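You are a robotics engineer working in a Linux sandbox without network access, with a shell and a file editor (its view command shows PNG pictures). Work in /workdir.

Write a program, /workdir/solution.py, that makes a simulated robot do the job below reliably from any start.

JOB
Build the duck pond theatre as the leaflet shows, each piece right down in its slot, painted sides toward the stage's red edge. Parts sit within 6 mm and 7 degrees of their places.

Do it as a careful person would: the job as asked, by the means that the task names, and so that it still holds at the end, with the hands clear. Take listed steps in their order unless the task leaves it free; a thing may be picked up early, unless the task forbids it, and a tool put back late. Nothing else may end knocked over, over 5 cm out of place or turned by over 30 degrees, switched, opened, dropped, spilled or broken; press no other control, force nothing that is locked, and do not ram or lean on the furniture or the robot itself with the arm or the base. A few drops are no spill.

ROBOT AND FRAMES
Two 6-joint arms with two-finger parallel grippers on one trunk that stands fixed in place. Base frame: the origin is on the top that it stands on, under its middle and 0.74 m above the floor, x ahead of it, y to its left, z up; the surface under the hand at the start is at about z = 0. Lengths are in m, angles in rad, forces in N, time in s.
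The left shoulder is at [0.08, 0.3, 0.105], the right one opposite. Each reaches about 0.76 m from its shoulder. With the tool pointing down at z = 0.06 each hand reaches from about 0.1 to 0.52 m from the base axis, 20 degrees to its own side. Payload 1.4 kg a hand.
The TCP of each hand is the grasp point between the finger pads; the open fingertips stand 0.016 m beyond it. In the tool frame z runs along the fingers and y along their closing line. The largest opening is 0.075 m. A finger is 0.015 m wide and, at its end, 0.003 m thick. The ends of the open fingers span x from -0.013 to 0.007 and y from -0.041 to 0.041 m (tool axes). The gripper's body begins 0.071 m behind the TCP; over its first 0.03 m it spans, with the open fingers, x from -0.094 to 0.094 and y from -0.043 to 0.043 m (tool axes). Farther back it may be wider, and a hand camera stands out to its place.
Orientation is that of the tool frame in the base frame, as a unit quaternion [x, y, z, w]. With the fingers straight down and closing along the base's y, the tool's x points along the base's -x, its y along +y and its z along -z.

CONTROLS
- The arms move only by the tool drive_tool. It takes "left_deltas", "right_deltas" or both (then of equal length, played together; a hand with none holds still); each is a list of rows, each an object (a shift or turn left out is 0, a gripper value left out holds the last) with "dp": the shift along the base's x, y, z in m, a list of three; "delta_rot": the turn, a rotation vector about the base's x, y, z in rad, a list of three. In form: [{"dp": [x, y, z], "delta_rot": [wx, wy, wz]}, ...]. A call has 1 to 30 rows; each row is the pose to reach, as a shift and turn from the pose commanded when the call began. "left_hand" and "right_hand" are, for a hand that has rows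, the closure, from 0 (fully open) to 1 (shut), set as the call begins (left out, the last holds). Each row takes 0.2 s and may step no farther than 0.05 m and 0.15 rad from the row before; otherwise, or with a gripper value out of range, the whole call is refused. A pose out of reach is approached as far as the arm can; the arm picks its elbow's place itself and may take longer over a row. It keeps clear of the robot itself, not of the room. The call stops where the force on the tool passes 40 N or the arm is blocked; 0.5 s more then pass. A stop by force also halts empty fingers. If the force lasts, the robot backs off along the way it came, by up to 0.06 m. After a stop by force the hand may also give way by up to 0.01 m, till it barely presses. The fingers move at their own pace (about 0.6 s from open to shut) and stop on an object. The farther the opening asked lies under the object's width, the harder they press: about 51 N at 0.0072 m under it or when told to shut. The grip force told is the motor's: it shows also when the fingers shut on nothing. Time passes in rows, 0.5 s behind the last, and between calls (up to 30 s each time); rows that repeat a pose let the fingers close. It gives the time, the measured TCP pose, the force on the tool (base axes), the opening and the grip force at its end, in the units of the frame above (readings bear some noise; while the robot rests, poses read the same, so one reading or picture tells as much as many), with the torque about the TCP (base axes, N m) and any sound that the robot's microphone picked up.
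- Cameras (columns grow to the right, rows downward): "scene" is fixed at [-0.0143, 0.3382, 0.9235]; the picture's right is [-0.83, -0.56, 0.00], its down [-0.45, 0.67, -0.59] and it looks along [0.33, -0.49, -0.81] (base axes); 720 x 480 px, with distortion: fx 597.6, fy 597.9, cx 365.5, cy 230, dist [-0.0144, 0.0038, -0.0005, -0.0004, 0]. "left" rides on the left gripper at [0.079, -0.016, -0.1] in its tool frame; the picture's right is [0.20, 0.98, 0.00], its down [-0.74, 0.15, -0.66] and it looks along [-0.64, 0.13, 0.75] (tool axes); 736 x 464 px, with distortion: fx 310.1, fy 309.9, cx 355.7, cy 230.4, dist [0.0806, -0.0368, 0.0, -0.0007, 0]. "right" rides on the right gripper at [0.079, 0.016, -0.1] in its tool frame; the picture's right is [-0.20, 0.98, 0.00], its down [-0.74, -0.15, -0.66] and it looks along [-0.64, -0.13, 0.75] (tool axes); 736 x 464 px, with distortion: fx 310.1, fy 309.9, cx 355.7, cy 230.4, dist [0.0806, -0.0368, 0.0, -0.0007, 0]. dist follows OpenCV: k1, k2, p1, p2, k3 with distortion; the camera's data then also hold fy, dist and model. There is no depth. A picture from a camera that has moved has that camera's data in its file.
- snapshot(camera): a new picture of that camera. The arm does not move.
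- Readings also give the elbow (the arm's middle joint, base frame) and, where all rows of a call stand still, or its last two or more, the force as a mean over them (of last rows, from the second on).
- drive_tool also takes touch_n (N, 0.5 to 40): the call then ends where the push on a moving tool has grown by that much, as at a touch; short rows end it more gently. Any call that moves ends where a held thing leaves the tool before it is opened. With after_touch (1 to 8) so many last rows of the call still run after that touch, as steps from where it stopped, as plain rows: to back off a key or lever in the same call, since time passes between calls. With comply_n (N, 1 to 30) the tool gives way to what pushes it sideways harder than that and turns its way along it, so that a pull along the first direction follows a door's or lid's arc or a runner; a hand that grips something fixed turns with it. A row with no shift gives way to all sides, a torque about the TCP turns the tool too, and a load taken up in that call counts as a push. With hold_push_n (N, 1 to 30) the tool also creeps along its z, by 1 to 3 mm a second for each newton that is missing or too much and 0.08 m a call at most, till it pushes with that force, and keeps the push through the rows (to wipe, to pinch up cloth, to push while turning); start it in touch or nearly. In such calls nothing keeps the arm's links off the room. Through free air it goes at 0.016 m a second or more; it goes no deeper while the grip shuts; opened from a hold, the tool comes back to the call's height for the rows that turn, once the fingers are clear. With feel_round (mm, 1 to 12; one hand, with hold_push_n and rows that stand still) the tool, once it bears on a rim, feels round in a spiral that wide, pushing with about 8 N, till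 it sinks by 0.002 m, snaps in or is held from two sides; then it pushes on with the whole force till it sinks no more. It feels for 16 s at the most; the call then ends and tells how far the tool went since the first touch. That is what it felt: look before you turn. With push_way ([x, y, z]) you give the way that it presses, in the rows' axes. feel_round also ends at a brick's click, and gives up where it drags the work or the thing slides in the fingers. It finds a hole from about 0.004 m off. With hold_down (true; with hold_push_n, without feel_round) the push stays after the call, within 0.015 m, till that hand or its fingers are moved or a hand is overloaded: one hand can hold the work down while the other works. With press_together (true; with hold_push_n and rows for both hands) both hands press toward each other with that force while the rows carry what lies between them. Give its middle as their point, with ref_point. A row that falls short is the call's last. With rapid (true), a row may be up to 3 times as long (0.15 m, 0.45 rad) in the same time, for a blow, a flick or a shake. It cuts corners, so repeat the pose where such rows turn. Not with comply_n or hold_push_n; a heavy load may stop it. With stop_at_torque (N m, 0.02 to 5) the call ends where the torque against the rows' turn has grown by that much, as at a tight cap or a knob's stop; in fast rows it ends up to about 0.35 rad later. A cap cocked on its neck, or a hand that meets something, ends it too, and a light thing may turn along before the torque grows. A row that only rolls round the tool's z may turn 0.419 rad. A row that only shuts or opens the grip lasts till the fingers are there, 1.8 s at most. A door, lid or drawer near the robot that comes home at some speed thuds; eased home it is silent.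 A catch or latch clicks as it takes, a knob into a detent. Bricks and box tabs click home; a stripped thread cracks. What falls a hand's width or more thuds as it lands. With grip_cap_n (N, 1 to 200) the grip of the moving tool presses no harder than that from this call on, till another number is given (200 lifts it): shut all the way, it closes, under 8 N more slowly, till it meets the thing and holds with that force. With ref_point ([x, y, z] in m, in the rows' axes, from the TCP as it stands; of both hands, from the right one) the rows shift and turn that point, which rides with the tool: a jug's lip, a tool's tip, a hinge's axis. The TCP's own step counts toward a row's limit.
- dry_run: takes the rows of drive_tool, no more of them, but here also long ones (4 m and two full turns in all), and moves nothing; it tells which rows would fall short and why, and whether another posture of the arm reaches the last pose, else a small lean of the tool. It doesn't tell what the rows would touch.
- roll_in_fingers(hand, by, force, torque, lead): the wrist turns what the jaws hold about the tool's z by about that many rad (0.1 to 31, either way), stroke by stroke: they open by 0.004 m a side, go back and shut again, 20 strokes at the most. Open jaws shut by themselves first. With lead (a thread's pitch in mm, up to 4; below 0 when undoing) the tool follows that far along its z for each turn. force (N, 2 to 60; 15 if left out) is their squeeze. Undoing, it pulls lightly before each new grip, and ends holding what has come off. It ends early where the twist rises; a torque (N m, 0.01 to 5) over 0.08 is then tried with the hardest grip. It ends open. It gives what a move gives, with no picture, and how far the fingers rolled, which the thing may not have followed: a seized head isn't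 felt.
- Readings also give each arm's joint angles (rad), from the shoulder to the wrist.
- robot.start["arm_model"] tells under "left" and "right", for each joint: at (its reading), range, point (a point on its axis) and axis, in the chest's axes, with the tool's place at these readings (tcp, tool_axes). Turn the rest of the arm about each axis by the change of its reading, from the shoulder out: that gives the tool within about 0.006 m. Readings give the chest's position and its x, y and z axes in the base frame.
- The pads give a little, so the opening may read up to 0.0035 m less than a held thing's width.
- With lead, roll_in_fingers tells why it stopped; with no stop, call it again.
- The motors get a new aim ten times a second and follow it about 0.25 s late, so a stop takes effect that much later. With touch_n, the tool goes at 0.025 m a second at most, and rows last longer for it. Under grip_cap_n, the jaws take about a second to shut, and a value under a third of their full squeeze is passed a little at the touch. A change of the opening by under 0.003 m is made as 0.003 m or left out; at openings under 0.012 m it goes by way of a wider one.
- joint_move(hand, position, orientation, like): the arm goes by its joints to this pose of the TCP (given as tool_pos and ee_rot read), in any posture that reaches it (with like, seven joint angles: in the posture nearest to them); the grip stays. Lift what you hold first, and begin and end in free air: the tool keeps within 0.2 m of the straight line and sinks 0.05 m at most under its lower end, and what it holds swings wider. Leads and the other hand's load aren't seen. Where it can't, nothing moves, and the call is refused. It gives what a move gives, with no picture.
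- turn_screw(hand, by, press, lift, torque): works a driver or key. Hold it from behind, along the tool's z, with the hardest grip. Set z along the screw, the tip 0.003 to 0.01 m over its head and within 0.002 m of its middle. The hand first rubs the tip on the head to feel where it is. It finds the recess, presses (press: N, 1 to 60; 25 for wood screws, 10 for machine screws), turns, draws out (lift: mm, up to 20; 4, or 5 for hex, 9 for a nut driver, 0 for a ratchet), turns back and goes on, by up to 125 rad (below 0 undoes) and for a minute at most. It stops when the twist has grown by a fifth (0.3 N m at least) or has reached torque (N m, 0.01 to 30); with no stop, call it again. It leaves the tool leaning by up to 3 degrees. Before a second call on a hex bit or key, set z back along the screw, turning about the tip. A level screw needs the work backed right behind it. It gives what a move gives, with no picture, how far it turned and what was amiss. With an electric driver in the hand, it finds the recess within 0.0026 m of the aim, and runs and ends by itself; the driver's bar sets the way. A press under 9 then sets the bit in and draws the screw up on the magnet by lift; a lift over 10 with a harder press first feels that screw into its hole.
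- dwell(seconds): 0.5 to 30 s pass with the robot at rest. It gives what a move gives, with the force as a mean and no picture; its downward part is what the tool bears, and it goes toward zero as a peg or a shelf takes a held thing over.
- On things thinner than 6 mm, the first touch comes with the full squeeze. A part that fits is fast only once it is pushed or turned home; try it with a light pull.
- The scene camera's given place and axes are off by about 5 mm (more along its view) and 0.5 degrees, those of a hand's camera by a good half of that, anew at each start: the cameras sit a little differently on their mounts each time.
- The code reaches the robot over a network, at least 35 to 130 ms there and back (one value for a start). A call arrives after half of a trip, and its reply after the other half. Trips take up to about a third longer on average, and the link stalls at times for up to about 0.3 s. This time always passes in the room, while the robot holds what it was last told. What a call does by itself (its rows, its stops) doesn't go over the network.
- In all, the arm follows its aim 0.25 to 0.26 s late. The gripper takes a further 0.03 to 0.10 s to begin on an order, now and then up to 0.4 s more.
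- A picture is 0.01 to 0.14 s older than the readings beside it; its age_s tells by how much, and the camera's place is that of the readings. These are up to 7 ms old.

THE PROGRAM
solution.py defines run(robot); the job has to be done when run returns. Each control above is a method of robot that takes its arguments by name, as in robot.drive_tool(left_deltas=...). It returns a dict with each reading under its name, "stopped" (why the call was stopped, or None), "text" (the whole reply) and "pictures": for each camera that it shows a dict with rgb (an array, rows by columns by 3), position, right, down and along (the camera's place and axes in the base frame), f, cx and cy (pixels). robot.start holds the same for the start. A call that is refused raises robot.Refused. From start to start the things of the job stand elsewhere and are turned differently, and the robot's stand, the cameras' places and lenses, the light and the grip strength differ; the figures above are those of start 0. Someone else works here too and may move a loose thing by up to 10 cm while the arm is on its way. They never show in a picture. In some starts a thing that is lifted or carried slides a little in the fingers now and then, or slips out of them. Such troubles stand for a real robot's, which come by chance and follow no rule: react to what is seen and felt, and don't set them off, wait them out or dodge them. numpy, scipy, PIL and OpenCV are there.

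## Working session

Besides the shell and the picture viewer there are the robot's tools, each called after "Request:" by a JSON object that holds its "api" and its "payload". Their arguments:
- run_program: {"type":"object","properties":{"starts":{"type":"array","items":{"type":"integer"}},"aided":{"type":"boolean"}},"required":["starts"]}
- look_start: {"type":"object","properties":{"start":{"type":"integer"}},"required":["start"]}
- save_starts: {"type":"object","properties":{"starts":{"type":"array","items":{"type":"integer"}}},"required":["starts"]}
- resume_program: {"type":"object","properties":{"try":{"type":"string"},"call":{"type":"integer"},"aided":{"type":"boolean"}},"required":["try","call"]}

Start 0 reads:
time_s: 0.0
left_tool_pos: [0.3977, 0.2947, 0.1146]
left_ee_rot: [-0.004, 1.0, -0.006, -0.005]
left_force: [0.1, -0.5, -0.8]
left_moment: [0.02, 0.0, -0.02]
left_finger_gap: 0.0749
left_gripper_force: 0.1
left_joint angles: [0.007, 0.44, 0.0, 1.33, 1.384, 1.559, 0.016]
left_elbow: [0.1919, 0.2991, 0.3438]
right_tool_pos: [0.2296, -0.6129, 0.1168]
right_ee_rot: [0.008, 1.0, -0.002, -0.005]
right_force: [-0.4, -0.1, 0.2]
right_moment: [0.0, 0.01, -0.03]
right_finger_gap: 0.0749
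right_gripper_force: 0.0
right_joint angles: [-0.967, 0.421, 0.0, 1.347, 1.375, 1.581, -0.951]
right_elbow: [0.133, -0.4048, 0.3461]
chest position: [0.0001, -0.0001, 0.1048]
chest axes: [[1.0, 0.0, 0.0], [0.0, 1.0, 0.0], [0.0, 0.0, 1.0]]
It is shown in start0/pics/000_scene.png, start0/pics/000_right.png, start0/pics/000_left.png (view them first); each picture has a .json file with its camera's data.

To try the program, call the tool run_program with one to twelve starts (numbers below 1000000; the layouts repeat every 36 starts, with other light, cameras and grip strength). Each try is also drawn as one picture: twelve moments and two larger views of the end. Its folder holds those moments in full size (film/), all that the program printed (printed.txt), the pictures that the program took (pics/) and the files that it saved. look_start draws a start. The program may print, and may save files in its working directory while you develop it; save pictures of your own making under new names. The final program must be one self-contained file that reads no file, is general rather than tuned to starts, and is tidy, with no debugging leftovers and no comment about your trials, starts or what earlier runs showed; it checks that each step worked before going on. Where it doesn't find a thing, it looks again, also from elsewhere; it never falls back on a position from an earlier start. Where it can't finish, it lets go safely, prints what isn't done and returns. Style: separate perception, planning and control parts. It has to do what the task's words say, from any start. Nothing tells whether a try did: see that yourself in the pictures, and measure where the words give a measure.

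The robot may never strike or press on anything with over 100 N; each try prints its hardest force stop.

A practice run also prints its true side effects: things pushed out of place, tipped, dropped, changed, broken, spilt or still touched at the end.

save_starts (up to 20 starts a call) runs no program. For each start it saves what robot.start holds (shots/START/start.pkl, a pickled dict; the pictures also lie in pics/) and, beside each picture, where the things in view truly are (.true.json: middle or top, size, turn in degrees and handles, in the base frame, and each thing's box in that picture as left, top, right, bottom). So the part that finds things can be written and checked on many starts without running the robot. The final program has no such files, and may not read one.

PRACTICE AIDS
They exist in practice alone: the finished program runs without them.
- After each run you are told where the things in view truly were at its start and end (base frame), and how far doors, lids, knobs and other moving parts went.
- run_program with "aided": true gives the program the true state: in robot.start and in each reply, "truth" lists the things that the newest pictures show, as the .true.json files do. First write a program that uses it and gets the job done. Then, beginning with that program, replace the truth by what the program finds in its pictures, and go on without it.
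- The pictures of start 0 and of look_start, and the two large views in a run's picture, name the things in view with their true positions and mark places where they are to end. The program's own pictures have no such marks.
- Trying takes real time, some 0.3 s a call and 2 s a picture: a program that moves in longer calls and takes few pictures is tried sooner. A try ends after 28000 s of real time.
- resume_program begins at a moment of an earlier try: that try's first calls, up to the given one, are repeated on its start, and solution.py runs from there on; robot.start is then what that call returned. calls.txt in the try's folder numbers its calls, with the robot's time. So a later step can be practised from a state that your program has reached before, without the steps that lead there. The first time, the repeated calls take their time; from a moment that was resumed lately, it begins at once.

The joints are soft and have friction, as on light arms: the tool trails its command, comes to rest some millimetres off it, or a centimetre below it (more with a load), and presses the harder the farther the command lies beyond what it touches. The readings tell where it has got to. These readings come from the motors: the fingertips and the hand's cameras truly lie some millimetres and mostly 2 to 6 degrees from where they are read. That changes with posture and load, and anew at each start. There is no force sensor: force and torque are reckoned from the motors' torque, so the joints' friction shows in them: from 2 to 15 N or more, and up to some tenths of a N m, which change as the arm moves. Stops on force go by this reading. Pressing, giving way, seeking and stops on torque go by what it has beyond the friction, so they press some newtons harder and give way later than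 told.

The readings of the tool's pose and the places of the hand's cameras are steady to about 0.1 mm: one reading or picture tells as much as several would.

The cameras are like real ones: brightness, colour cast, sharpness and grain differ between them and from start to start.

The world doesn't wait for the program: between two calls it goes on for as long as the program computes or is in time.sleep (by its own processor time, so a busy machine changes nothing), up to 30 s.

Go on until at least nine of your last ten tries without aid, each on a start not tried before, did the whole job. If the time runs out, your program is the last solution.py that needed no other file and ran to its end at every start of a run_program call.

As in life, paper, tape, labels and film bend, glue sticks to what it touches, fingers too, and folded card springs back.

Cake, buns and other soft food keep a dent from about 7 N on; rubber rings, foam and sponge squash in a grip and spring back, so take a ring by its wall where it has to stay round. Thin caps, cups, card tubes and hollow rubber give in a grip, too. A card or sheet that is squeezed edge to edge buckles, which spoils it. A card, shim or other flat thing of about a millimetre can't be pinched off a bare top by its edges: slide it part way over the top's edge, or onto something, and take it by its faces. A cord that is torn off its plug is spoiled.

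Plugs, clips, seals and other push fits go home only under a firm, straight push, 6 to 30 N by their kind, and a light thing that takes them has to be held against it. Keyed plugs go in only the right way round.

```bash
cd /workdir; ls -laR . | head -50; cat start0/pics/*.json; nproc; free -g; python3 -V
```

```text
.:
total 16
drwxr-xr-x  4 agent agent 4096 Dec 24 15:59 .
drwxr-xr-x 22 root  root  4096 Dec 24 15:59 ..
drwxr-xr-x  2 agent agent 4096 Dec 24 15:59 pics
drwxr-xr-x  3 agent agent 4096 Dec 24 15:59 start0

./pics:
total 8
drwxr-xr-x 2 agent agent 4096 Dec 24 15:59 .
drwxr-xr-x 4 agent agent 4096 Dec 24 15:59 ..

./start0:
total 12
drwxr-xr-x 3 agent agent 4096 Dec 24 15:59 .
drwxr-xr-x 4 agent agent 4096 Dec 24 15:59 ..
drwxr-xr-x 2 agent agent 4096 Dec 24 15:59 pics

./start0/pics:
total 1364
drwxr-xr-x 2 agent agent   4096 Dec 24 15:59 .
drwxr-xr-x 3 agent agent   4096 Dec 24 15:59 ..
-rw-r--r-- 1 agent agent    275 Jan  1  1970 000_left.json
-rw-r--r-- 1 agent agent 372344 Jan  1  1970 000_left.png
-rw-r--r-- 1 agent agent    273 Jan  1  1970 000_right.json
-rw-r--r-- 1 agent agent 397084 Jan  1  1970 000_right.png
-rw-r--r-- 1 agent agent    280 Jan  1  1970 000_scene.json
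-rw-r--r-- 1 agent agent 605226 Jan  1  1970 000_scene.png
{"position": [0.3201, 0.2785, 0.2156], "right": [-0.2106, 0.9775, -0.0095], "down": [0.7442, 0.1665, 0.6468], "along": [0.6339, 0.1292, -0.7626], "f": 310.1, "cx": 355.7, "cy": 230.4, "fy": 309.9, "dist": [0.0806, -0.0368, 0.0, -0.0007, 0], "model": "radial", "age_s": 0.038}{"position": [0.1526, -0.594, 0.2169], "right": [0.219, 0.9757, -0.0057], "down": [0.742, -0.1628, 0.6503], "along": [0.6335, -0.1467, -0.7597], "f": 310.1, "cx": 355.7, "cy": 230.4, "fy": 309.9, "dist": [0.0806, -0.0368, 0.0, -0.0007, 0], "model": "radial", "age_s": 0.03}{"position": [-0.0143, 0.3382, 0.9235], "right": [-0.8307, -0.5566, 0.0], "down": [-0.4487, 0.6697, -0.5917], "along": [0.3294, -0.4916, -0.8061], "f": 597.6, "cx": 365.5, "cy": 230.0, "fy": 597.9, "dist": [-0.0144, 0.0038, -0.0005, -0.0004, 0], "model": "radial", "age_s": 0.037}2
               total        used        free      shared  buff/cache   available
Mem:               3           0           3           0           0           3
Swap:              0           0           0
Python 3.13.15
```

View /workdir/start0/pics/000_scene.png

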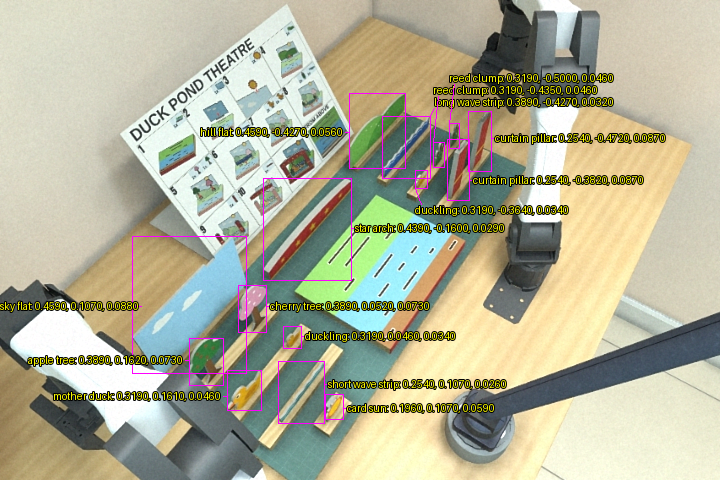

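View /workdir/start0/pics/000_left.png

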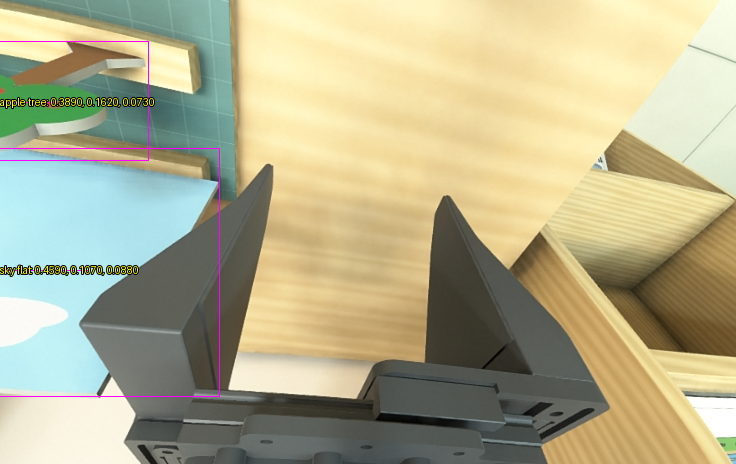

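View /workdir/start0/pics/000_right.png

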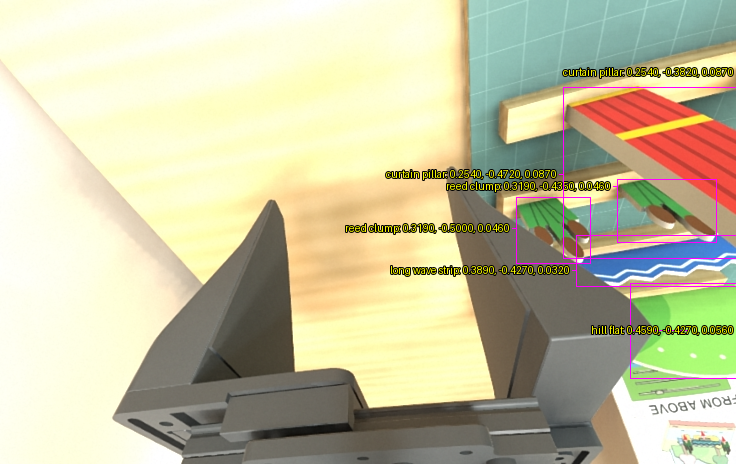

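Request:
{"api": "save_starts", "payload": {"starts": [0,1,2,3,4,5,6,7,8,9,10,11,12,13,14,15,16,17,18,19]}}

```text
shots/0: start.pkl, pics/000_scene.true.json, pics/000_right.true.json, pics/000_left.true.json
shots/1: start.pkl, pics/000_scene.true.json, pics/000_right.true.json, pics/000_left.true.json
shots/2: start.pkl, pics/000_scene.true.json, pics/000_right.true.json, pics/000_left.true.json
shots/3: start.pkl, pics/000_scene.true.json, pics/000_right.true.json, pics/000_left.true.json
shots/4: start.pkl, pics/000_scene.true.json, pics/000_right.true.json, pics/000_left.true.json
shots/5: start.pkl, pics/000_scene.true.json, pics/000_right.true.json, pics/000_left.true.json
shots/6: start.pkl, pics/000_scene.true.json, pics/000_right.true.json, pics/000_left.true.json
shots/7: start.pkl, pics/000_scene.true.json, pics/000_right.true.json, pics/000_left.true.json
shots/8: start.pkl, pics/000_scene.true.json, pics/000_right.true.json, pics/000_left.true.json
shots/9: start.pkl, pics/000_scene.true.json, pics/000_right.true.json, pics/000_left.true.json
shots/10: start.pkl, pics/000_scene.true.json, pics/000_right.true.json, pics/000_left.true.json
shots/11: start.pkl, pics/000_scene.true.json, pics/000_right.true.json, pics/000_left.true.json
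shots/12: start.pkl, pics/000_scene.true.json, pics/000_right.true.json, pics/000_left.true.json
shots/13: start.pkl, pics/000_scene.true.json, pics/000_right.true.json, pics/000_left.true.json
shots/14: start.pkl, pics/000_scene.true.json, pics/000_right.true.json, pics/000_left.true.json
shots/15: start.pkl, pics/000_scene.true.json, pics/000_right.true.json, pics/000_left.true.json
shots/16: start.pkl, pics/000_scene.true.json, pics/000_right.true.json, pics/000_left.true.json
start 17: the simulator could not run this start; take another
start 18: the simulator could not run this start; take another
shots/19: start.pkl, pics/000_scene.true.json, pics/000_right.true.json, pics/000_left.true.json
```

Request:
{"api": "look_start", "payload": {"start": 1}}

```text
time_s: 0.0
left_tool_pos: [0.3975, 0.2949, 0.1151]
left_ee_rot: [-0.002, 1.0, -0.004, -0.006]
left_force: [0.8, -0.5, 0.6]
left_moment: [-0.02, 0.02, -0.04]
left_finger_gap: 0.075
left_gripper_force: 0.1
left_joint angles: [0.009, 0.44, 0.0, 1.328, 1.386, 1.562, 0.014]
left_elbow: [0.192, 0.299, 0.3439]
right_tool_pos: [0.2294, -0.6122, 0.1175]
right_ee_rot: [0.01, 1.0, -0.002, -0.004]
right_force: [-1.0, 0.7, -1.0]
right_moment: [-0.02, -0.01, 0.02]
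right_finger_gap: 0.075
right_gripper_force: 0.1
right_joint angles: [-0.969, 0.419, 0.0, 1.349, 1.377, 1.58, -0.949]
right_elbow: [0.1321, -0.405, 0.3461]
chest position: [0.0, 0.0001, 0.1048]
chest axes: [[1.0, 0.0, 0.0], [0.0, 1.0, 0.0], [0.0, 0.0, 1.0]]
pictures: runs/002_start1/pics/000_scene.png, runs/002_start1/pics/000_right.png, runs/002_start1/pics/000_left.png
```

```bash
cd /workdir; ls -R shots/0; cat shots/0/pics/000_scene.true.json; echo; python3 -c "
import pickle
s=pickle.load(open('shots/0/start.pkl','rb'))
for k,v in s.items():
    if k=='pictures':
        for c,p in v.items():
            print(c,{a:(b if a!='rgb' else b.shape) for a,b in p.items()})
    else: print(k,repr(v))
"
```

```text
shots/0:
pics
start.pkl

shots/0/pics:
000_left.json
000_left.png
000_left.true.json
000_right.json
000_right.png
000_right.true.json
000_scene.json
000_scene.png
000_scene.true.json
{"time_s": 0.0, "things": [{"name": "sky flat", "centre": [0.459, 0.107, 0.088], "size": [0.21, 0.004, 0.153], "yaw": -90.0, "tilt": 0, "foot_top_z": [0.011, 0.164], "box": [132, 236, 246, 373]}, {"name": "hill flat", "centre": [0.459, -0.427, 0.056], "size": [0.206, 0.004, 0.089], "yaw": -90.0, "tilt": 0, "foot_top_z": [0.011, 0.1], "box": [349, 93, 405, 168]}, {"name": "apple tree", "centre": [0.389, 0.162, 0.073], "size": [0.063, 0.004, 0.123], "yaw": -90.0, "tilt": 0, "foot_top_z": [0.011, 0.134], "box": [189, 338, 223, 385]}, {"name": "cherry tree", "centre": [0.389, 0.052, 0.073], "size": [0.063, 0.004, 0.123], "yaw": -90.0, "tilt": 0, "foot_top_z": [0.011, 0.134], "box": [238, 285, 266, 332]}, {"name": "long wave strip", "centre": [0.389, -0.427, 0.032], "size": [0.176, 0.004, 0.043], "yaw": -90.0, "tilt": 0, "foot_top_z": [0.011, 0.054], "box": [382, 116, 430, 178]}, {"name":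 "mother duck", "centre": [0.319, 0.161, 0.046], "size": [0.072, 0.004, 0.07], "yaw": -90.0, "tilt": 0, "foot_top_z": [0.011, 0.081], "box": [227, 370, 261, 410]}, {"name": "duckling", "centre": [0.319, 0.046, 0.034], "size": [0.042, 0.004, 0.046], "yaw": -90.0, "tilt": 1, "foot_top_z": [0.011, 0.057], "box": [283, 326, 301, 348]}, {"name": "duckling", "centre": [0.319, -0.364, 0.034], "size": [0.042, 0.004, 0.046], "yaw": -90.0, "tilt": 1, "foot_top_z": [0.011, 0.057], "box": [415, 170, 427, 188]}, {"name": "short wave strip", "centre": [0.254, 0.107, 0.026], "size": [0.11, 0.004, 0.03], "yaw": -90.0, "tilt": 0, "foot_top_z": [0.011, 0.041], "box": [278, 361, 324, 423]}, {"name": "reed clump", "centre": [0.319, -0.435, 0.046], "size": [0.03, 0.004, 0.071], "yaw": -90.0, "tilt": 0, "foot_top_z": [0.011, 0.082], "box": [433, 142, 444, 167]}, {"name": "reed clump", "centre": [0.319, -0.5, 0.046], "size": [0.03, 0.004, 0.071], "yaw": -90.0, "tilt": 0, "foot_top_z": [0.011, 0.082], "box": [449, 123, 459, 148]}, {"name": "card sun", "centre": [0.196, 0.107, 0.059], "size": [0.039, 0.011, 0.039], "yaw": -90.0, "tilt": 0, "foot_top_z": [0.04, 0.079], "box": [325, 394, 343, 419]}, {"name": "curtain pillar", "centre": [0.254, -0.382, 0.087], "size": [0.036, 0.01, 0.151], "yaw": -90.0, "tilt": 0, "foot_top_z": [0.011, 0.162], "box": [447, 139, 469, 200]}, {"name": "curtain pillar", "centre": [0.254, -0.472, 0.087], "size": [0.036, 0.01, 0.151], "yaw": -90.0, "tilt": 0, "foot_top_z": [0.011, 0.162], "box": [468, 111, 491, 171]}, {"name": "star arch", "centre": [0.439, -0.16, 0.029], "size": [0.256, 0.013, 0.039], "yaw": -90.0, "tilt": 0, "foot_top_z": [0.009, 0.048], "box": [263, 178, 351, 280]}]}
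stopped None
text 'time_s: 0.0\nleft_tool_pos: [0.3977, 0.2947, 0.1146]\nleft_ee_rot: [-0.004, 1.0, -0.006, -0.005]\nleft_force: [0.1, -0.5, -0.8]\nleft_moment: [0.02, 0.0, -0.02]\nleft_finger_gap: 0.0749\nleft_gripper_force: 0.1\nleft_joint angles: [0.007, 0.44, 0.0, 1.33, 1.384, 1.559, 0.016]\nleft_elbow: [0.1919, 0.2991, 0.3438]\nright_tool_pos: [0.2296, -0.6129, 0.1168]\nright_ee_rot: [0.008, 1.0, -0.002, -0.005]\nright_force: [-0.4, -0.1, 0.2]\nright_moment: [0.0, 0.01, -0.03]\nright_finger_gap: 0.0749\nright_gripper_force: 0.0\nright_joint angles: [-0.967, 0.421, 0.0, 1.347, 1.375, 1.581, -0.951]\nright_elbow: [0.133, -0.4048, 0.3461]\nchest position: [0.0001, -0.0001, 0.1048]\nchest axes: [[1.0, 0.0, 0.0], [0.0, 1.0, 0.0], [0.0, 0.0, 1.0]]'
time_s 0.0
left_tool_pos [0.3977, 0.2947, 0.1146]
left_ee_rot [-0.004, 1.0, -0.006, -0.005]
left_force [0.1, -0.5, -0.8]
left_moment [0.02, 0.0, -0.02]
left_finger_gap 0.0749
left_gripper_force 0.1
left_joint angles [0.007, 0.44, 0.0, 1.33, 1.384, 1.559, 0.016]
left_elbow [0.1919, 0.2991, 0.3438]
right_tool_pos [0.2296, -0.6129, 0.1168]
right_ee_rot [0.008, 1.0, -0.002, -0.005]
right_force [-0.4, -0.1, 0.2]
right_moment [0.0, 0.01, -0.03]
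right_finger_gap 0.0749
right_gripper_force 0.0
right_joint angles [-0.967, 0.421, 0.0, 1.347, 1.375, 1.581, -0.951]
right_elbow [0.133, -0.4048, 0.3461]
chest position [0.0001, -0.0001, 0.1048]
chest axes [[1.0, 0.0, 0.0], [0.0, 1.0, 0.0], [0.0, 0.0, 1.0]]
scene {'position': array([-0.0143,  0.3382,  0.9235]), 'right': array([-0.8307, -0.5566,  0.    ]), 'down': array([-0.4487,  0.6697, -0.5917]), 'along': array([ 0.3294, -0.4916, -0.8061]), 'f': 597.6, 'cx': 365.5, 'cy': 230.0, 'fy': 597.9, 'dist': array([-0.0144,  0.0038, -0.0005, -0.0004,  0.    ]), 'model': 'radial', 'age_s': 0.037, 'rgb': (480, 720, 3)}
right {'position': array([ 0.1526, -0.594 ,  0.2169]), 'right': array([ 0.219 ,  0.9757, -0.0057]), 'down': array([ 0.742 , -0.1628,  0.6503]), 'along': array([ 0.6335, -0.1467, -0.7597]), 'f': 310.1, 'cx': 355.7, 'cy': 230.4, 'fy': 309.9, 'dist': array([ 0.0806, -0.0368,  0.    , -0.0007,  0.    ]), 'model': 'radial', 'age_s': 0.03, 'rgb': (464, 736, 3)}
left {'position': array([0.3201, 0.2785, 0.2156]), 'right': array([-0.2106,  0.9775, -0.0095]), 'down': array([0.7442, 0.1665, 0.6468]), 'along': array([ 0.6339,  0.1292, -0.7626]), 'f': 310.1, 'cx': 355.7, 'cy': 230.4, 'fy': 309.9, 'dist': array([ 0.0806, -0.0368,  0.    , -0.0007,  0.    ]), 'model': 'radial', 'age_s': 0.038, 'rgb': (464, 736, 3)}
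arm_model {'left': {'at': [0.00768, 0.43947, 0.0, 1.32994, 1.38317, 1.5584, 0.01553], 'range': [[-2.58309, 3.01942], [-1.53589, 2.05949], [0.0, 0.0], [0.03491, 3.05433], [-1.53589, 1.53589], [0.03491, 3.10669], [-2.05949, 2.05949]], 'point': [[0.06, 0.3, -0.0409], [0.08, 0.2998, 0.0], [0.08, 0.2998, 0.0], [0.1923, 0.299, 0.239], [0.4443, 0.297, 0.2495], [0.483, 0.2968, 0.175], [0.4431, 0.2966, 0.1402]], 'axis': [[0.0, 0.0, -1.0], [0.0077, 1.0, 0.0], [0.0, 0.0, 0.0], [0.0077, 1.0, 0.0], [0.0077, 1.0, 0.0], [0.9999, -0.0077, -0.011], [0.0111, 0.0123, 0.9999]], 'slides': [False, False, False, False, False, False, False], 'tcp': [0.3977, 0.2947, 0.0097], 'tool_axes': [[-0.9999, -0.0079, 0.0112], [-0.0081, 0.9999, -0.0122], [-0.0111, -0.0123, -0.9999]]}, 'right': {'at': [-0.96744, 0.4215, 0.0, 1.34757, 1.37514, 1.58127, -0.95138], 'range': [[-2.58309, 3.01942], [-1.53589, 2.05949], [0.0, 0.0], [0.03491, 3.05433], [-1.53589, 1.53589], [0.03491, 3.10669], [-2.05949, 2.05949]], 'point': [[0.06, -0.3, -0.0409], [0.0714, -0.3165, 0.0], [0.0714, -0.3165, 0.0], [0.1326, -0.4054, 0.2409], [0.2756, -0.6129, 0.2515], [0.2979, -0.6453, 0.1774], [0.2751, -0.6129, 0.1422]], 'axis': [[0.0, 0.0, 1.0], [0.8235, 0.5674, 0.0], [0.0, 0.0, 0.0], [0.8235, 0.5674, 0.0], [0.8235, 0.5674, 0.0], [-0.5674, 0.8235, 0.0026], [-0.0101, -0.0038, -0.9999]], 'slides': [False, False, False, False, False, False, False], 'tcp': [0.2298, -0.6127, 0.0117], 'tool_axes': [[-0.9998, 0.0161, 0.01], [0.0161, 0.9999, -0.004], [-0.0101, -0.0038, -0.9999]]}}
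```

View /workdir/runs/002_start1/pics/000_scene.png

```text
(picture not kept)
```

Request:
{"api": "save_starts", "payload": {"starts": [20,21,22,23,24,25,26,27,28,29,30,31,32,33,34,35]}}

```text
shots/20: start.pkl, pics/000_scene.true.json, pics/000_right.true.json, pics/000_left.true.json
shots/21: start.pkl, pics/000_scene.true.json, pics/000_right.true.json, pics/000_left.true.json
shots/22: start.pkl, pics/000_scene.true.json, pics/000_right.true.json, pics/000_left.true.json
shots/23: start.pkl, pics/000_scene.true.json, pics/000_right.true.json, pics/000_left.true.json
shots/24: start.pkl, pics/000_scene.true.json, pics/000_right.true.json, pics/000_left.true.json
shots/25: start.pkl, pics/000_scene.true.json, pics/000_right.true.json, pics/000_left.true.json
shots/26: start.pkl, pics/000_scene.true.json, pics/000_right.true.json, pics/000_left.true.json
shots/27: start.pkl, pics/000_scene.true.json, pics/000_right.true.json, pics/000_left.true.json
shots/28: start.pkl, pics/000_scene.true.json, pics/000_right.true.json, pics/000_left.true.json
shots/29: start.pkl, pics/000_scene.true.json, pics/000_right.true.json, pics/000_left.true.json
shots/30: start.pkl, pics/000_scene.true.json, pics/000_right.true.json, pics/000_left.true.json
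shots/31: start.pkl, pics/000_scene.true.json, pics/000_right.true.json, pics/000_left.true.json
shots/32: start.pkl, pics/000_scene.true.json, pics/000_right.true.json, pics/000_left.true.json
shots/33: start.pkl, pics/000_scene.true.json, pics/000_right.true.json, pics/000_left.true.json
shots/34: start.pkl, pics/000_scene.true.json, pics/000_right.true.json, pics/000_left.true.json
shots/35: start.pkl, pics/000_scene.true.json, pics/000_right.true.json, pics/000_left.true.json
```

```bash
cd /workdir; python3 -c "
import json,os,pickle
for s in range(36):
    f=f'shots/{s}/pics/000_scene.true.json'
    if not os.path.exists(f): continue
    t=json.load(open(f))['things']
    st=pickle.load(open(f'shots/{s}/start.pkl','rb'))
    print(s,' '.join('%s(%d,%d,%d)'%(x['name'][:3],x['centre'][0]*1000,x['centre'][1]*1000,x['yaw']) for x in t), st['left_tool_pos'], st['right_tool_pos'])
"
python3 -c "
from PIL import Image
import os
ss=[s for s in range(36) if os.path.exists(f'/workdir/shots/{s}/pics/000_scene.png')]
for k in range(0,len(ss),12):
    W=Image.new('RGB',(480*4,320*3))
    for i,s in enumerate(ss[k:k+12]):
        W.paste(Image.open(f'/workdir/shots/{s}/pics/000_scene.png').resize((480,320)),((i%4)*480,(i//4)*320))
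    W.save(f'/workdir/pics/m{k}.png')
"
```

```text
0 sky(459,107,-90) hil(459,-427,-90) app(389,162,-90) che(389,52,-90) lon(389,-427,-90) mot(319,161,-90) duc(319,46,-90) duc(319,-364,-90) sho(254,107,-90) ree(319,-435,-90) ree(319,-500,-90) car(196,107,-90) cur(254,-382,-90) cur(254,-472,-90) sta(439,-160,-90) [0.3977, 0.2947, 0.1146] [0.2296, -0.6129, 0.1168]
1 sky(459,107,-90) hil(459,-427,-90) app(389,162,-90) che(389,52,-90) lon(389,-427,-90) mot(319,161,-90) duc(319,46,-90) duc(319,-364,-90) sho(254,107,-90) ree(319,-435,-90) ree(319,-500,-90) car(196,107,-90) cur(254,-382,-90) cur(254,-472,-90) sta(439,-160,-90) [0.3975, 0.2949, 0.1151] [0.2294, -0.6122, 0.1175]
2 sky(459,107,-90) hil(459,-427,-90) app(389,162,-90) che(389,52,-90) lon(389,-427,-90) mot(319,161,-90) duc(319,46,-90) duc(319,-364,-90) sho(254,107,-90) ree(319,-435,-90) ree(319,-500,-90) car(196,107,-90) cur(254,-382,-90) cur(254,-472,-90) sta(439,-160,-90) the(277,-160,-90) [0.3974, 0.2949, 0.1089] [0.229, -0.6113, 0.1174]
3 sky(459,107,-90) hil(459,-427,-90) app(389,162,-90) che(389,52,-90) lon(389,-427,-90) mot(319,161,-90) duc(319,46,-90) duc(319,-364,-90) sho(254,107,-90) ree(319,-435,-90) ree(319,-500,-90) car(196,107,-90) cur(254,-382,-90) cur(254,-472,-90) sta(439,-160,-90) [0.3978, 0.2956, 0.1154] [0.2297, -0.6125, 0.1174]
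4 sky(459,107,-90) hil(459,-427,-90) app(389,162,-90) che(389,52,-90) lon(389,-427,-90) mot(319,161,-90) duc(319,46,-90) duc(319,-364,-90) sho(254,107,-90) ree(319,-435,-90) ree(319,-500,-90) car(196,107,-90) cur(254,-382,-90) cur(254,-472,-90) sta(439,-160,-90) [0.3959, 0.2945, 0.1193] [0.2297, -0.6125, 0.1173]
5 sky(459,107,-90) hil(459,-427,-90) app(389,162,-90) che(389,52,-90) lon(389,-427,-90) mot(319,161,-90) duc(319,46,-90) duc(319,-364,-90) sho(254,107,-90) ree(319,-435,-90) ree(319,-500,-90) car(196,107,-90) cur(254,-382,-90) cur(254,-472,-90) sta(439,-160,-90) the(277,-160,-90) [0.3971, 0.2949, 0.1205] [0.1919, -0.5221, 0.1241]
6 sky(509,157,-90) hil(509,-377,-90) app(439,212,-90) che(439,102,-90) lon(439,-377,-90) mot(369,211,-90) duc(369,96,-90) duc(369,-314,-90) sho(304,157,-90) ree(369,-385,-90) ree(369,-450,-90) car(246,157,-90) cur(304,-332,-90) cur(304,-422,-90) sta(548,-73,91) the(374,-110,-90) [0.3976, 0.2955, 0.1145] [0.3985, -0.2947, 0.1209]
7 sky(459,57,-90) hil(459,-477,-90) app(389,112,-90) che(389,2,-90) lon(389,-477,-90) mot(319,111,-90) duc(319,-4,-90) duc(319,-414,-90) sho(254,57,-90) ree(319,-485,-90) car(196,57,-90) cur(254,-432,-90) cur(254,-522,-90) sta(439,-210,-90) the(277,-210,-90) [0.3968, 0.2945, 0.1145] [0.1935, -0.6276, 0.1166]
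8 sky(509,107,-90) hil(509,-427,-90) app(439,162,-90) che(439,52,-90) lon(439,-427,-90) mot(369,161,-90) duc(369,46,-90) duc(369,-364,-90) sho(304,107,-90) ree(369,-435,-90) ree(369,-500,-90) car(246,107,-90) cur(304,-382,-90) cur(304,-472,-90) sta(489,-160,-90) the(327,-160,-90) [0.3982, 0.2946, 0.1142] [0.2004, -0.5243, 0.122]
9 sky(459,207,-90) hil(459,-327,-90) app(389,262,-90) che(389,152,-90) lon(389,-327,-90) mot(319,261,-90) duc(319,146,-90) duc(319,-264,-90) sho(254,207,-90) ree(319,-335,-90) ree(319,-400,-90) car(196,207,-90) cur(254,-281,-90) cur(254,-372,-90) sta(439,-60,-90) the(324,-60,-90) [0.3054, 0.2951, 0.122] [0.3981, -0.2953, 0.1221]
10 sky(509,157,-90) hil(509,-377,-90) app(439,212,-90) che(439,102,-90) lon(439,-377,-90) mot(369,211,-90) duc(369,96,-90) duc(369,-314,-90) sho(304,157,-90) ree(369,-385,-90) ree(369,-450,-90) car(246,157,-90) cur(304,-332,-90) cur(304,-422,-90) sta(554,-284,90) the(374,-110,-90) [0.3975, 0.2942, 0.1189] [0.2228, -0.5035, 0.1204]
11 sky(509,157,-90) hil(509,-377,-90) app(439,212,-90) che(439,102,-90) lon(439,-377,-90) mot(369,211,-90) duc(369,96,-90) duc(369,-314,-90) sho(304,157,-90) ree(369,-385,-90) ree(369,-450,-90) cur(304,-332,-89) cur(304,-422,-90) sta(489,-110,-90) the(374,-110,-90) the(327,-110,-90) [0.3979, 0.2943, 0.1145] [0.3979, -0.2947, 0.1219]
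12 sky(459,107,-90) hil(459,-427,-90) app(389,162,-90) che(389,52,-90) lon(389,-427,-90) mot(319,161,-90) duc(319,46,-90) duc(319,-364,-90) sho(254,107,-90) ree(319,-435,-90) ree(319,-500,-90) car(196,107,-90) cur(254,-382,-90) cur(254,-472,-90) sta(439,-160,-90) [0.3976, 0.294, 0.1147] [0.2292, -0.6128, 0.1167]
13 sky(459,107,-90) hil(459,-427,-90) app(389,162,-90) che(389,52,-90) lon(389,-427,-90) mot(319,161,-90) duc(319,46,-90) duc(319,-364,-90) sho(254,107,-90) ree(319,-435,-90) ree(319,-500,-90) car(196,107,-90) cur(254,-382,-90) cur(254,-472,-90) sta(439,-160,-90) [0.3971, 0.2945, 0.1145] [0.2299, -0.6121, 0.1172]
14 sky(459,107,-90) hil(459,-427,-90) app(389,162,-90) che(389,52,-90) lon(389,-427,-90) mot(319,161,-90) duc(319,46,-90) duc(319,-364,-90) sho(254,107,-90) ree(319,-435,-90) ree(319,-500,-90) car(196,107,-90) cur(254,-382,-90) cur(254,-472,-90) sta(439,-160,-90) [0.398, 0.2945, 0.1141] [0.23, -0.6125, 0.1166]
15 sky(459,107,-90) hil(459,-427,-90) app(389,162,-90) che(389,52,-90) lon(389,-427,-90) mot(319,161,-90) duc(319,46,-90) duc(319,-364,-90) sho(254,107,-90) ree(319,-435,-90) ree(319,-500,-90) car(196,107,-90) cur(254,-382,-90) cur(254,-472,-90) sta(498,-288,-92) [0.3979, 0.2942, 0.1149] [0.2292, -0.612, 0.1173]
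16 sky(459,107,-90) hil(459,-427,-90) app(389,162,-90) che(389,52,-90) lon(389,-427,-90) mot(319,161,-90) duc(319,46,-90) duc(319,-364,-90) sho(254,107,-90) ree(319,-435,-90) ree(319,-500,-90) car(196,107,-90) cur(254,-382,-90) cur(254,-472,-90) sta(471,-176,-88) [0.3981, 0.295, 0.1149] [0.2293, -0.6123, 0.116]
19 sky(459,107,-90) hil(459,-427,-90) app(389,162,-90) che(389,52,-90) lon(389,-427,-90) mot(319,161,-90) duc(319,46,-90) duc(319,-364,-90) sho(254,107,-90) ree(319,-435,-90) ree(319,-500,-90) car(196,107,-90) cur(254,-382,-90) cur(254,-472,-90) sta(439,-160,-90) [0.3982, 0.2943, 0.1138] [0.2297, -0.6124, 0.1169]
20 sky(459,107,-90) hil(459,-427,-90) app(389,162,-90) che(389,52,-90) lon(389,-427,-90) mot(319,161,-90) duc(319,46,-90) duc(319,-364,-90) sho(254,107,-90) ree(319,-435,-90) ree(319,-500,-90) car(196,107,-90) cur(254,-382,-90) cur(254,-472,-90) sta(439,-160,-90) [0.3968, 0.2948, 0.1109] [0.2287, -0.6111, 0.1175]
21 sky(509,107,-90) hil(509,-427,-90) app(439,162,-90) che(439,52,-90) lon(439,-427,-90) mot(369,161,-90) duc(369,46,-90) duc(369,-364,-90) sho(304,107,-90) ree(369,-435,-90) ree(369,-500,-90) car(246,107,-90) cur(304,-382,-90) cur(304,-472,-90) sta(489,-160,-90) the(327,-160,-90) [0.3971, 0.2944, 0.1143] [0.1975, -0.52, 0.1234]
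22 sky(459,107,-90) hil(459,-427,-90) app(389,162,-90) che(389,52,-90) lon(389,-427,-90) mot(319,161,-90) duc(319,46,-90) duc(319,-364,-90) sho(254,107,-90) ree(319,-435,-90) ree(319,-500,-90) car(196,107,-90) cur(254,-382,-90) cur(254,-472,-90) sta(439,-160,-90) [0.3976, 0.295, 0.1153] [0.2294, -0.6124, 0.1171]
23 sky(509,107,-90) hil(509,-427,-90) app(439,162,-90) che(439,52,-90) lon(439,-427,-90) mot(369,161,-90) duc(369,46,-90) duc(369,-364,-90) sho(304,107,-90) ree(369,-435,-90) ree(369,-500,-90) car(246,107,-90) cur(304,-382,-90) cur(304,-472,-90) sta(489,-160,-90) the(327,-160,-90) [0.3968, 0.2948, 0.1142] [0.204, -0.523, 0.1199]
24 sky(459,107,-90) hil(459,-427,-90) app(389,162,-90) che(389,52,-90) lon(389,-427,-90) mot(319,161,-90) duc(319,46,-90) duc(319,-364,-90) sho(254,107,-90) ree(319,-435,-90) ree(319,-500,-90) car(196,107,-90) cur(254,-382,-90) cur(254,-472,-90) sta(439,-160,-90) [0.3979, 0.2944, 0.1139] [0.2296, -0.6124, 0.1171]
25 sky(509,157,-90) hil(509,-377,-90) app(439,212,-90) che(439,102,-90) lon(439,-377,-90) mot(369,211,-90) duc(369,96,-90) duc(369,-314,-90) sho(304,157,-90) ree(369,-385,-90) ree(369,-450,-90) car(246,157,-90) cur(304,-332,-90) cur(304,-422,-90) sta(489,-110,-90) the(374,-110,-90) [0.397, 0.2946, 0.1051] [0.3988, -0.2987, 0.1192]
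26 sky(459,207,-90) hil(459,-327,-90) app(389,262,-90) che(389,152,-90) lon(389,-327,-90) mot(319,261,-90) duc(319,146,-90) duc(319,-264,-90) sho(254,207,-90) ree(319,-335,-90) ree(319,-400,-90) car(196,207,-90) cur(254,-281,-90) cur(254,-372,-90) sta(439,-60,-90) the(324,-60,-90) [0.306, 0.2947, 0.1255] [0.3976, -0.2944, 0.1244]
27 sky(459,107,-90) hil(459,-427,-90) app(389,162,-90) che(389,52,-90) lon(389,-427,-90) mot(319,161,-90) duc(319,46,-90) duc(319,-364,-90) sho(254,107,-90) ree(319,-435,-90) ree(319,-500,-90) car(196,107,-90) cur(254,-382,-90) cur(254,-472,-90) sta(439,-160,-90) [0.3979, 0.2943, 0.1144] [0.2295, -0.6127, 0.1166]
28 sky(459,57,-90) hil(459,-477,-90) app(389,112,-90) che(389,2,-90) lon(389,-477,-90) mot(319,111,-90) duc(319,-4,-90) duc(319,-414,-90) sho(254,57,-90) ree(319,-485,-90) ree(319,-550,-90) car(196,57,-90) cur(254,-432,-90) cur(254,-522,-90) sta(439,-210,-90) the(277,-210,-90) [0.3973, 0.2943, 0.1153] [0.1896, -0.6227, 0.1115]
29 sky(459,107,-90) hil(459,-427,-90) app(389,162,-90) che(389,52,-90) lon(389,-427,-90) mot(319,161,-90) duc(319,46,-90) duc(319,-364,-90) sho(254,107,-90) ree(319,-435,-90) ree(319,-500,-90) car(196,107,-90) cur(254,-382,-90) cur(254,-472,-90) sta(439,-160,-90) [0.3978, 0.2954, 0.1144] [0.2292, -0.6121, 0.117]
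30 sky(459,107,-90) hil(459,-427,-90) app(389,162,-90) che(389,52,-90) lon(389,-427,-90) mot(319,161,-90) duc(319,46,-90) duc(319,-364,-90) sho(254,107,-90) ree(319,-435,-90) ree(319,-500,-90) car(196,107,-90) cur(254,-382,-90) cur(254,-472,-90) sta(439,-160,-90) [0.3973, 0.2946, 0.1147] [0.2289, -0.6117, 0.117]
31 sky(509,157,-90) hil(509,-377,-90) app(439,212,-90) che(439,102,-90) lon(439,-377,-90) mot(369,211,-90) duc(369,96,-90) duc(369,-314,-90) sho(304,157,-90) ree(369,-385,-90) ree(369,-450,-90) car(246,157,-90) cur(304,-332,-90) cur(304,-422,-90) sta(489,-110,-90) the(374,-110,-90) [0.3976, 0.2948, 0.1126] [0.3978, -0.2952, 0.1202]
32 sky(459,107,-90) hil(459,-427,-90) app(389,162,-90) che(389,52,-90) lon(389,-427,-90) mot(319,161,-90) duc(319,46,-90) duc(319,-364,-90) sho(254,107,-90) ree(319,-435,-90) ree(319,-500,-90) car(196,107,-90) cur(254,-382,-90) cur(254,-472,-90) sta(439,-160,-90) [0.3975, 0.2952, 0.1144] [0.2295, -0.613, 0.1163]
33 sky(459,107,-90) hil(459,-427,-90) app(389,162,-90) che(389,52,-90) lon(389,-427,-90) mot(319,161,-90) duc(319,46,-90) duc(319,-364,-90) sho(254,107,-90) ree(319,-435,-90) ree(319,-500,-90) car(196,107,-90) cur(254,-382,-90) cur(254,-466,-90) sta(439,-160,-90) the(277,-160,-90) [0.3974, 0.2948, 0.115] [0.1912, -0.53, 0.1238]
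34 sky(459,107,-90) hil(459,-427,-90) app(389,162,-90) che(389,52,-90) lon(389,-427,-90) mot(319,161,-90) duc(319,46,-90) duc(319,-364,-90) sho(254,107,-90) ree(319,-435,-90) ree(319,-500,-90) car(196,107,-90) cur(254,-382,-90) cur(254,-472,-90) sta(439,-160,-90) the(277,-160,-90) [0.3971, 0.2941, 0.1071] [0.1928, -0.5231, 0.1327]
35 sky(459,107,-90) hil(459,-427,-90) app(389,162,-90) che(389,52,-90) lon(389,-427,-90) mot(319,161,-90) duc(319,46,-90) duc(319,-364,-90) sho(254,107,-90) ree(319,-435,-90) ree(319,-500,-90) car(196,107,-90) cur(254,-382,-90) cur(254,-472,-90) sta(439,-160,-90) [0.3976, 0.2938, 0.1152] [0.2293, -0.6124, 0.1171]
```

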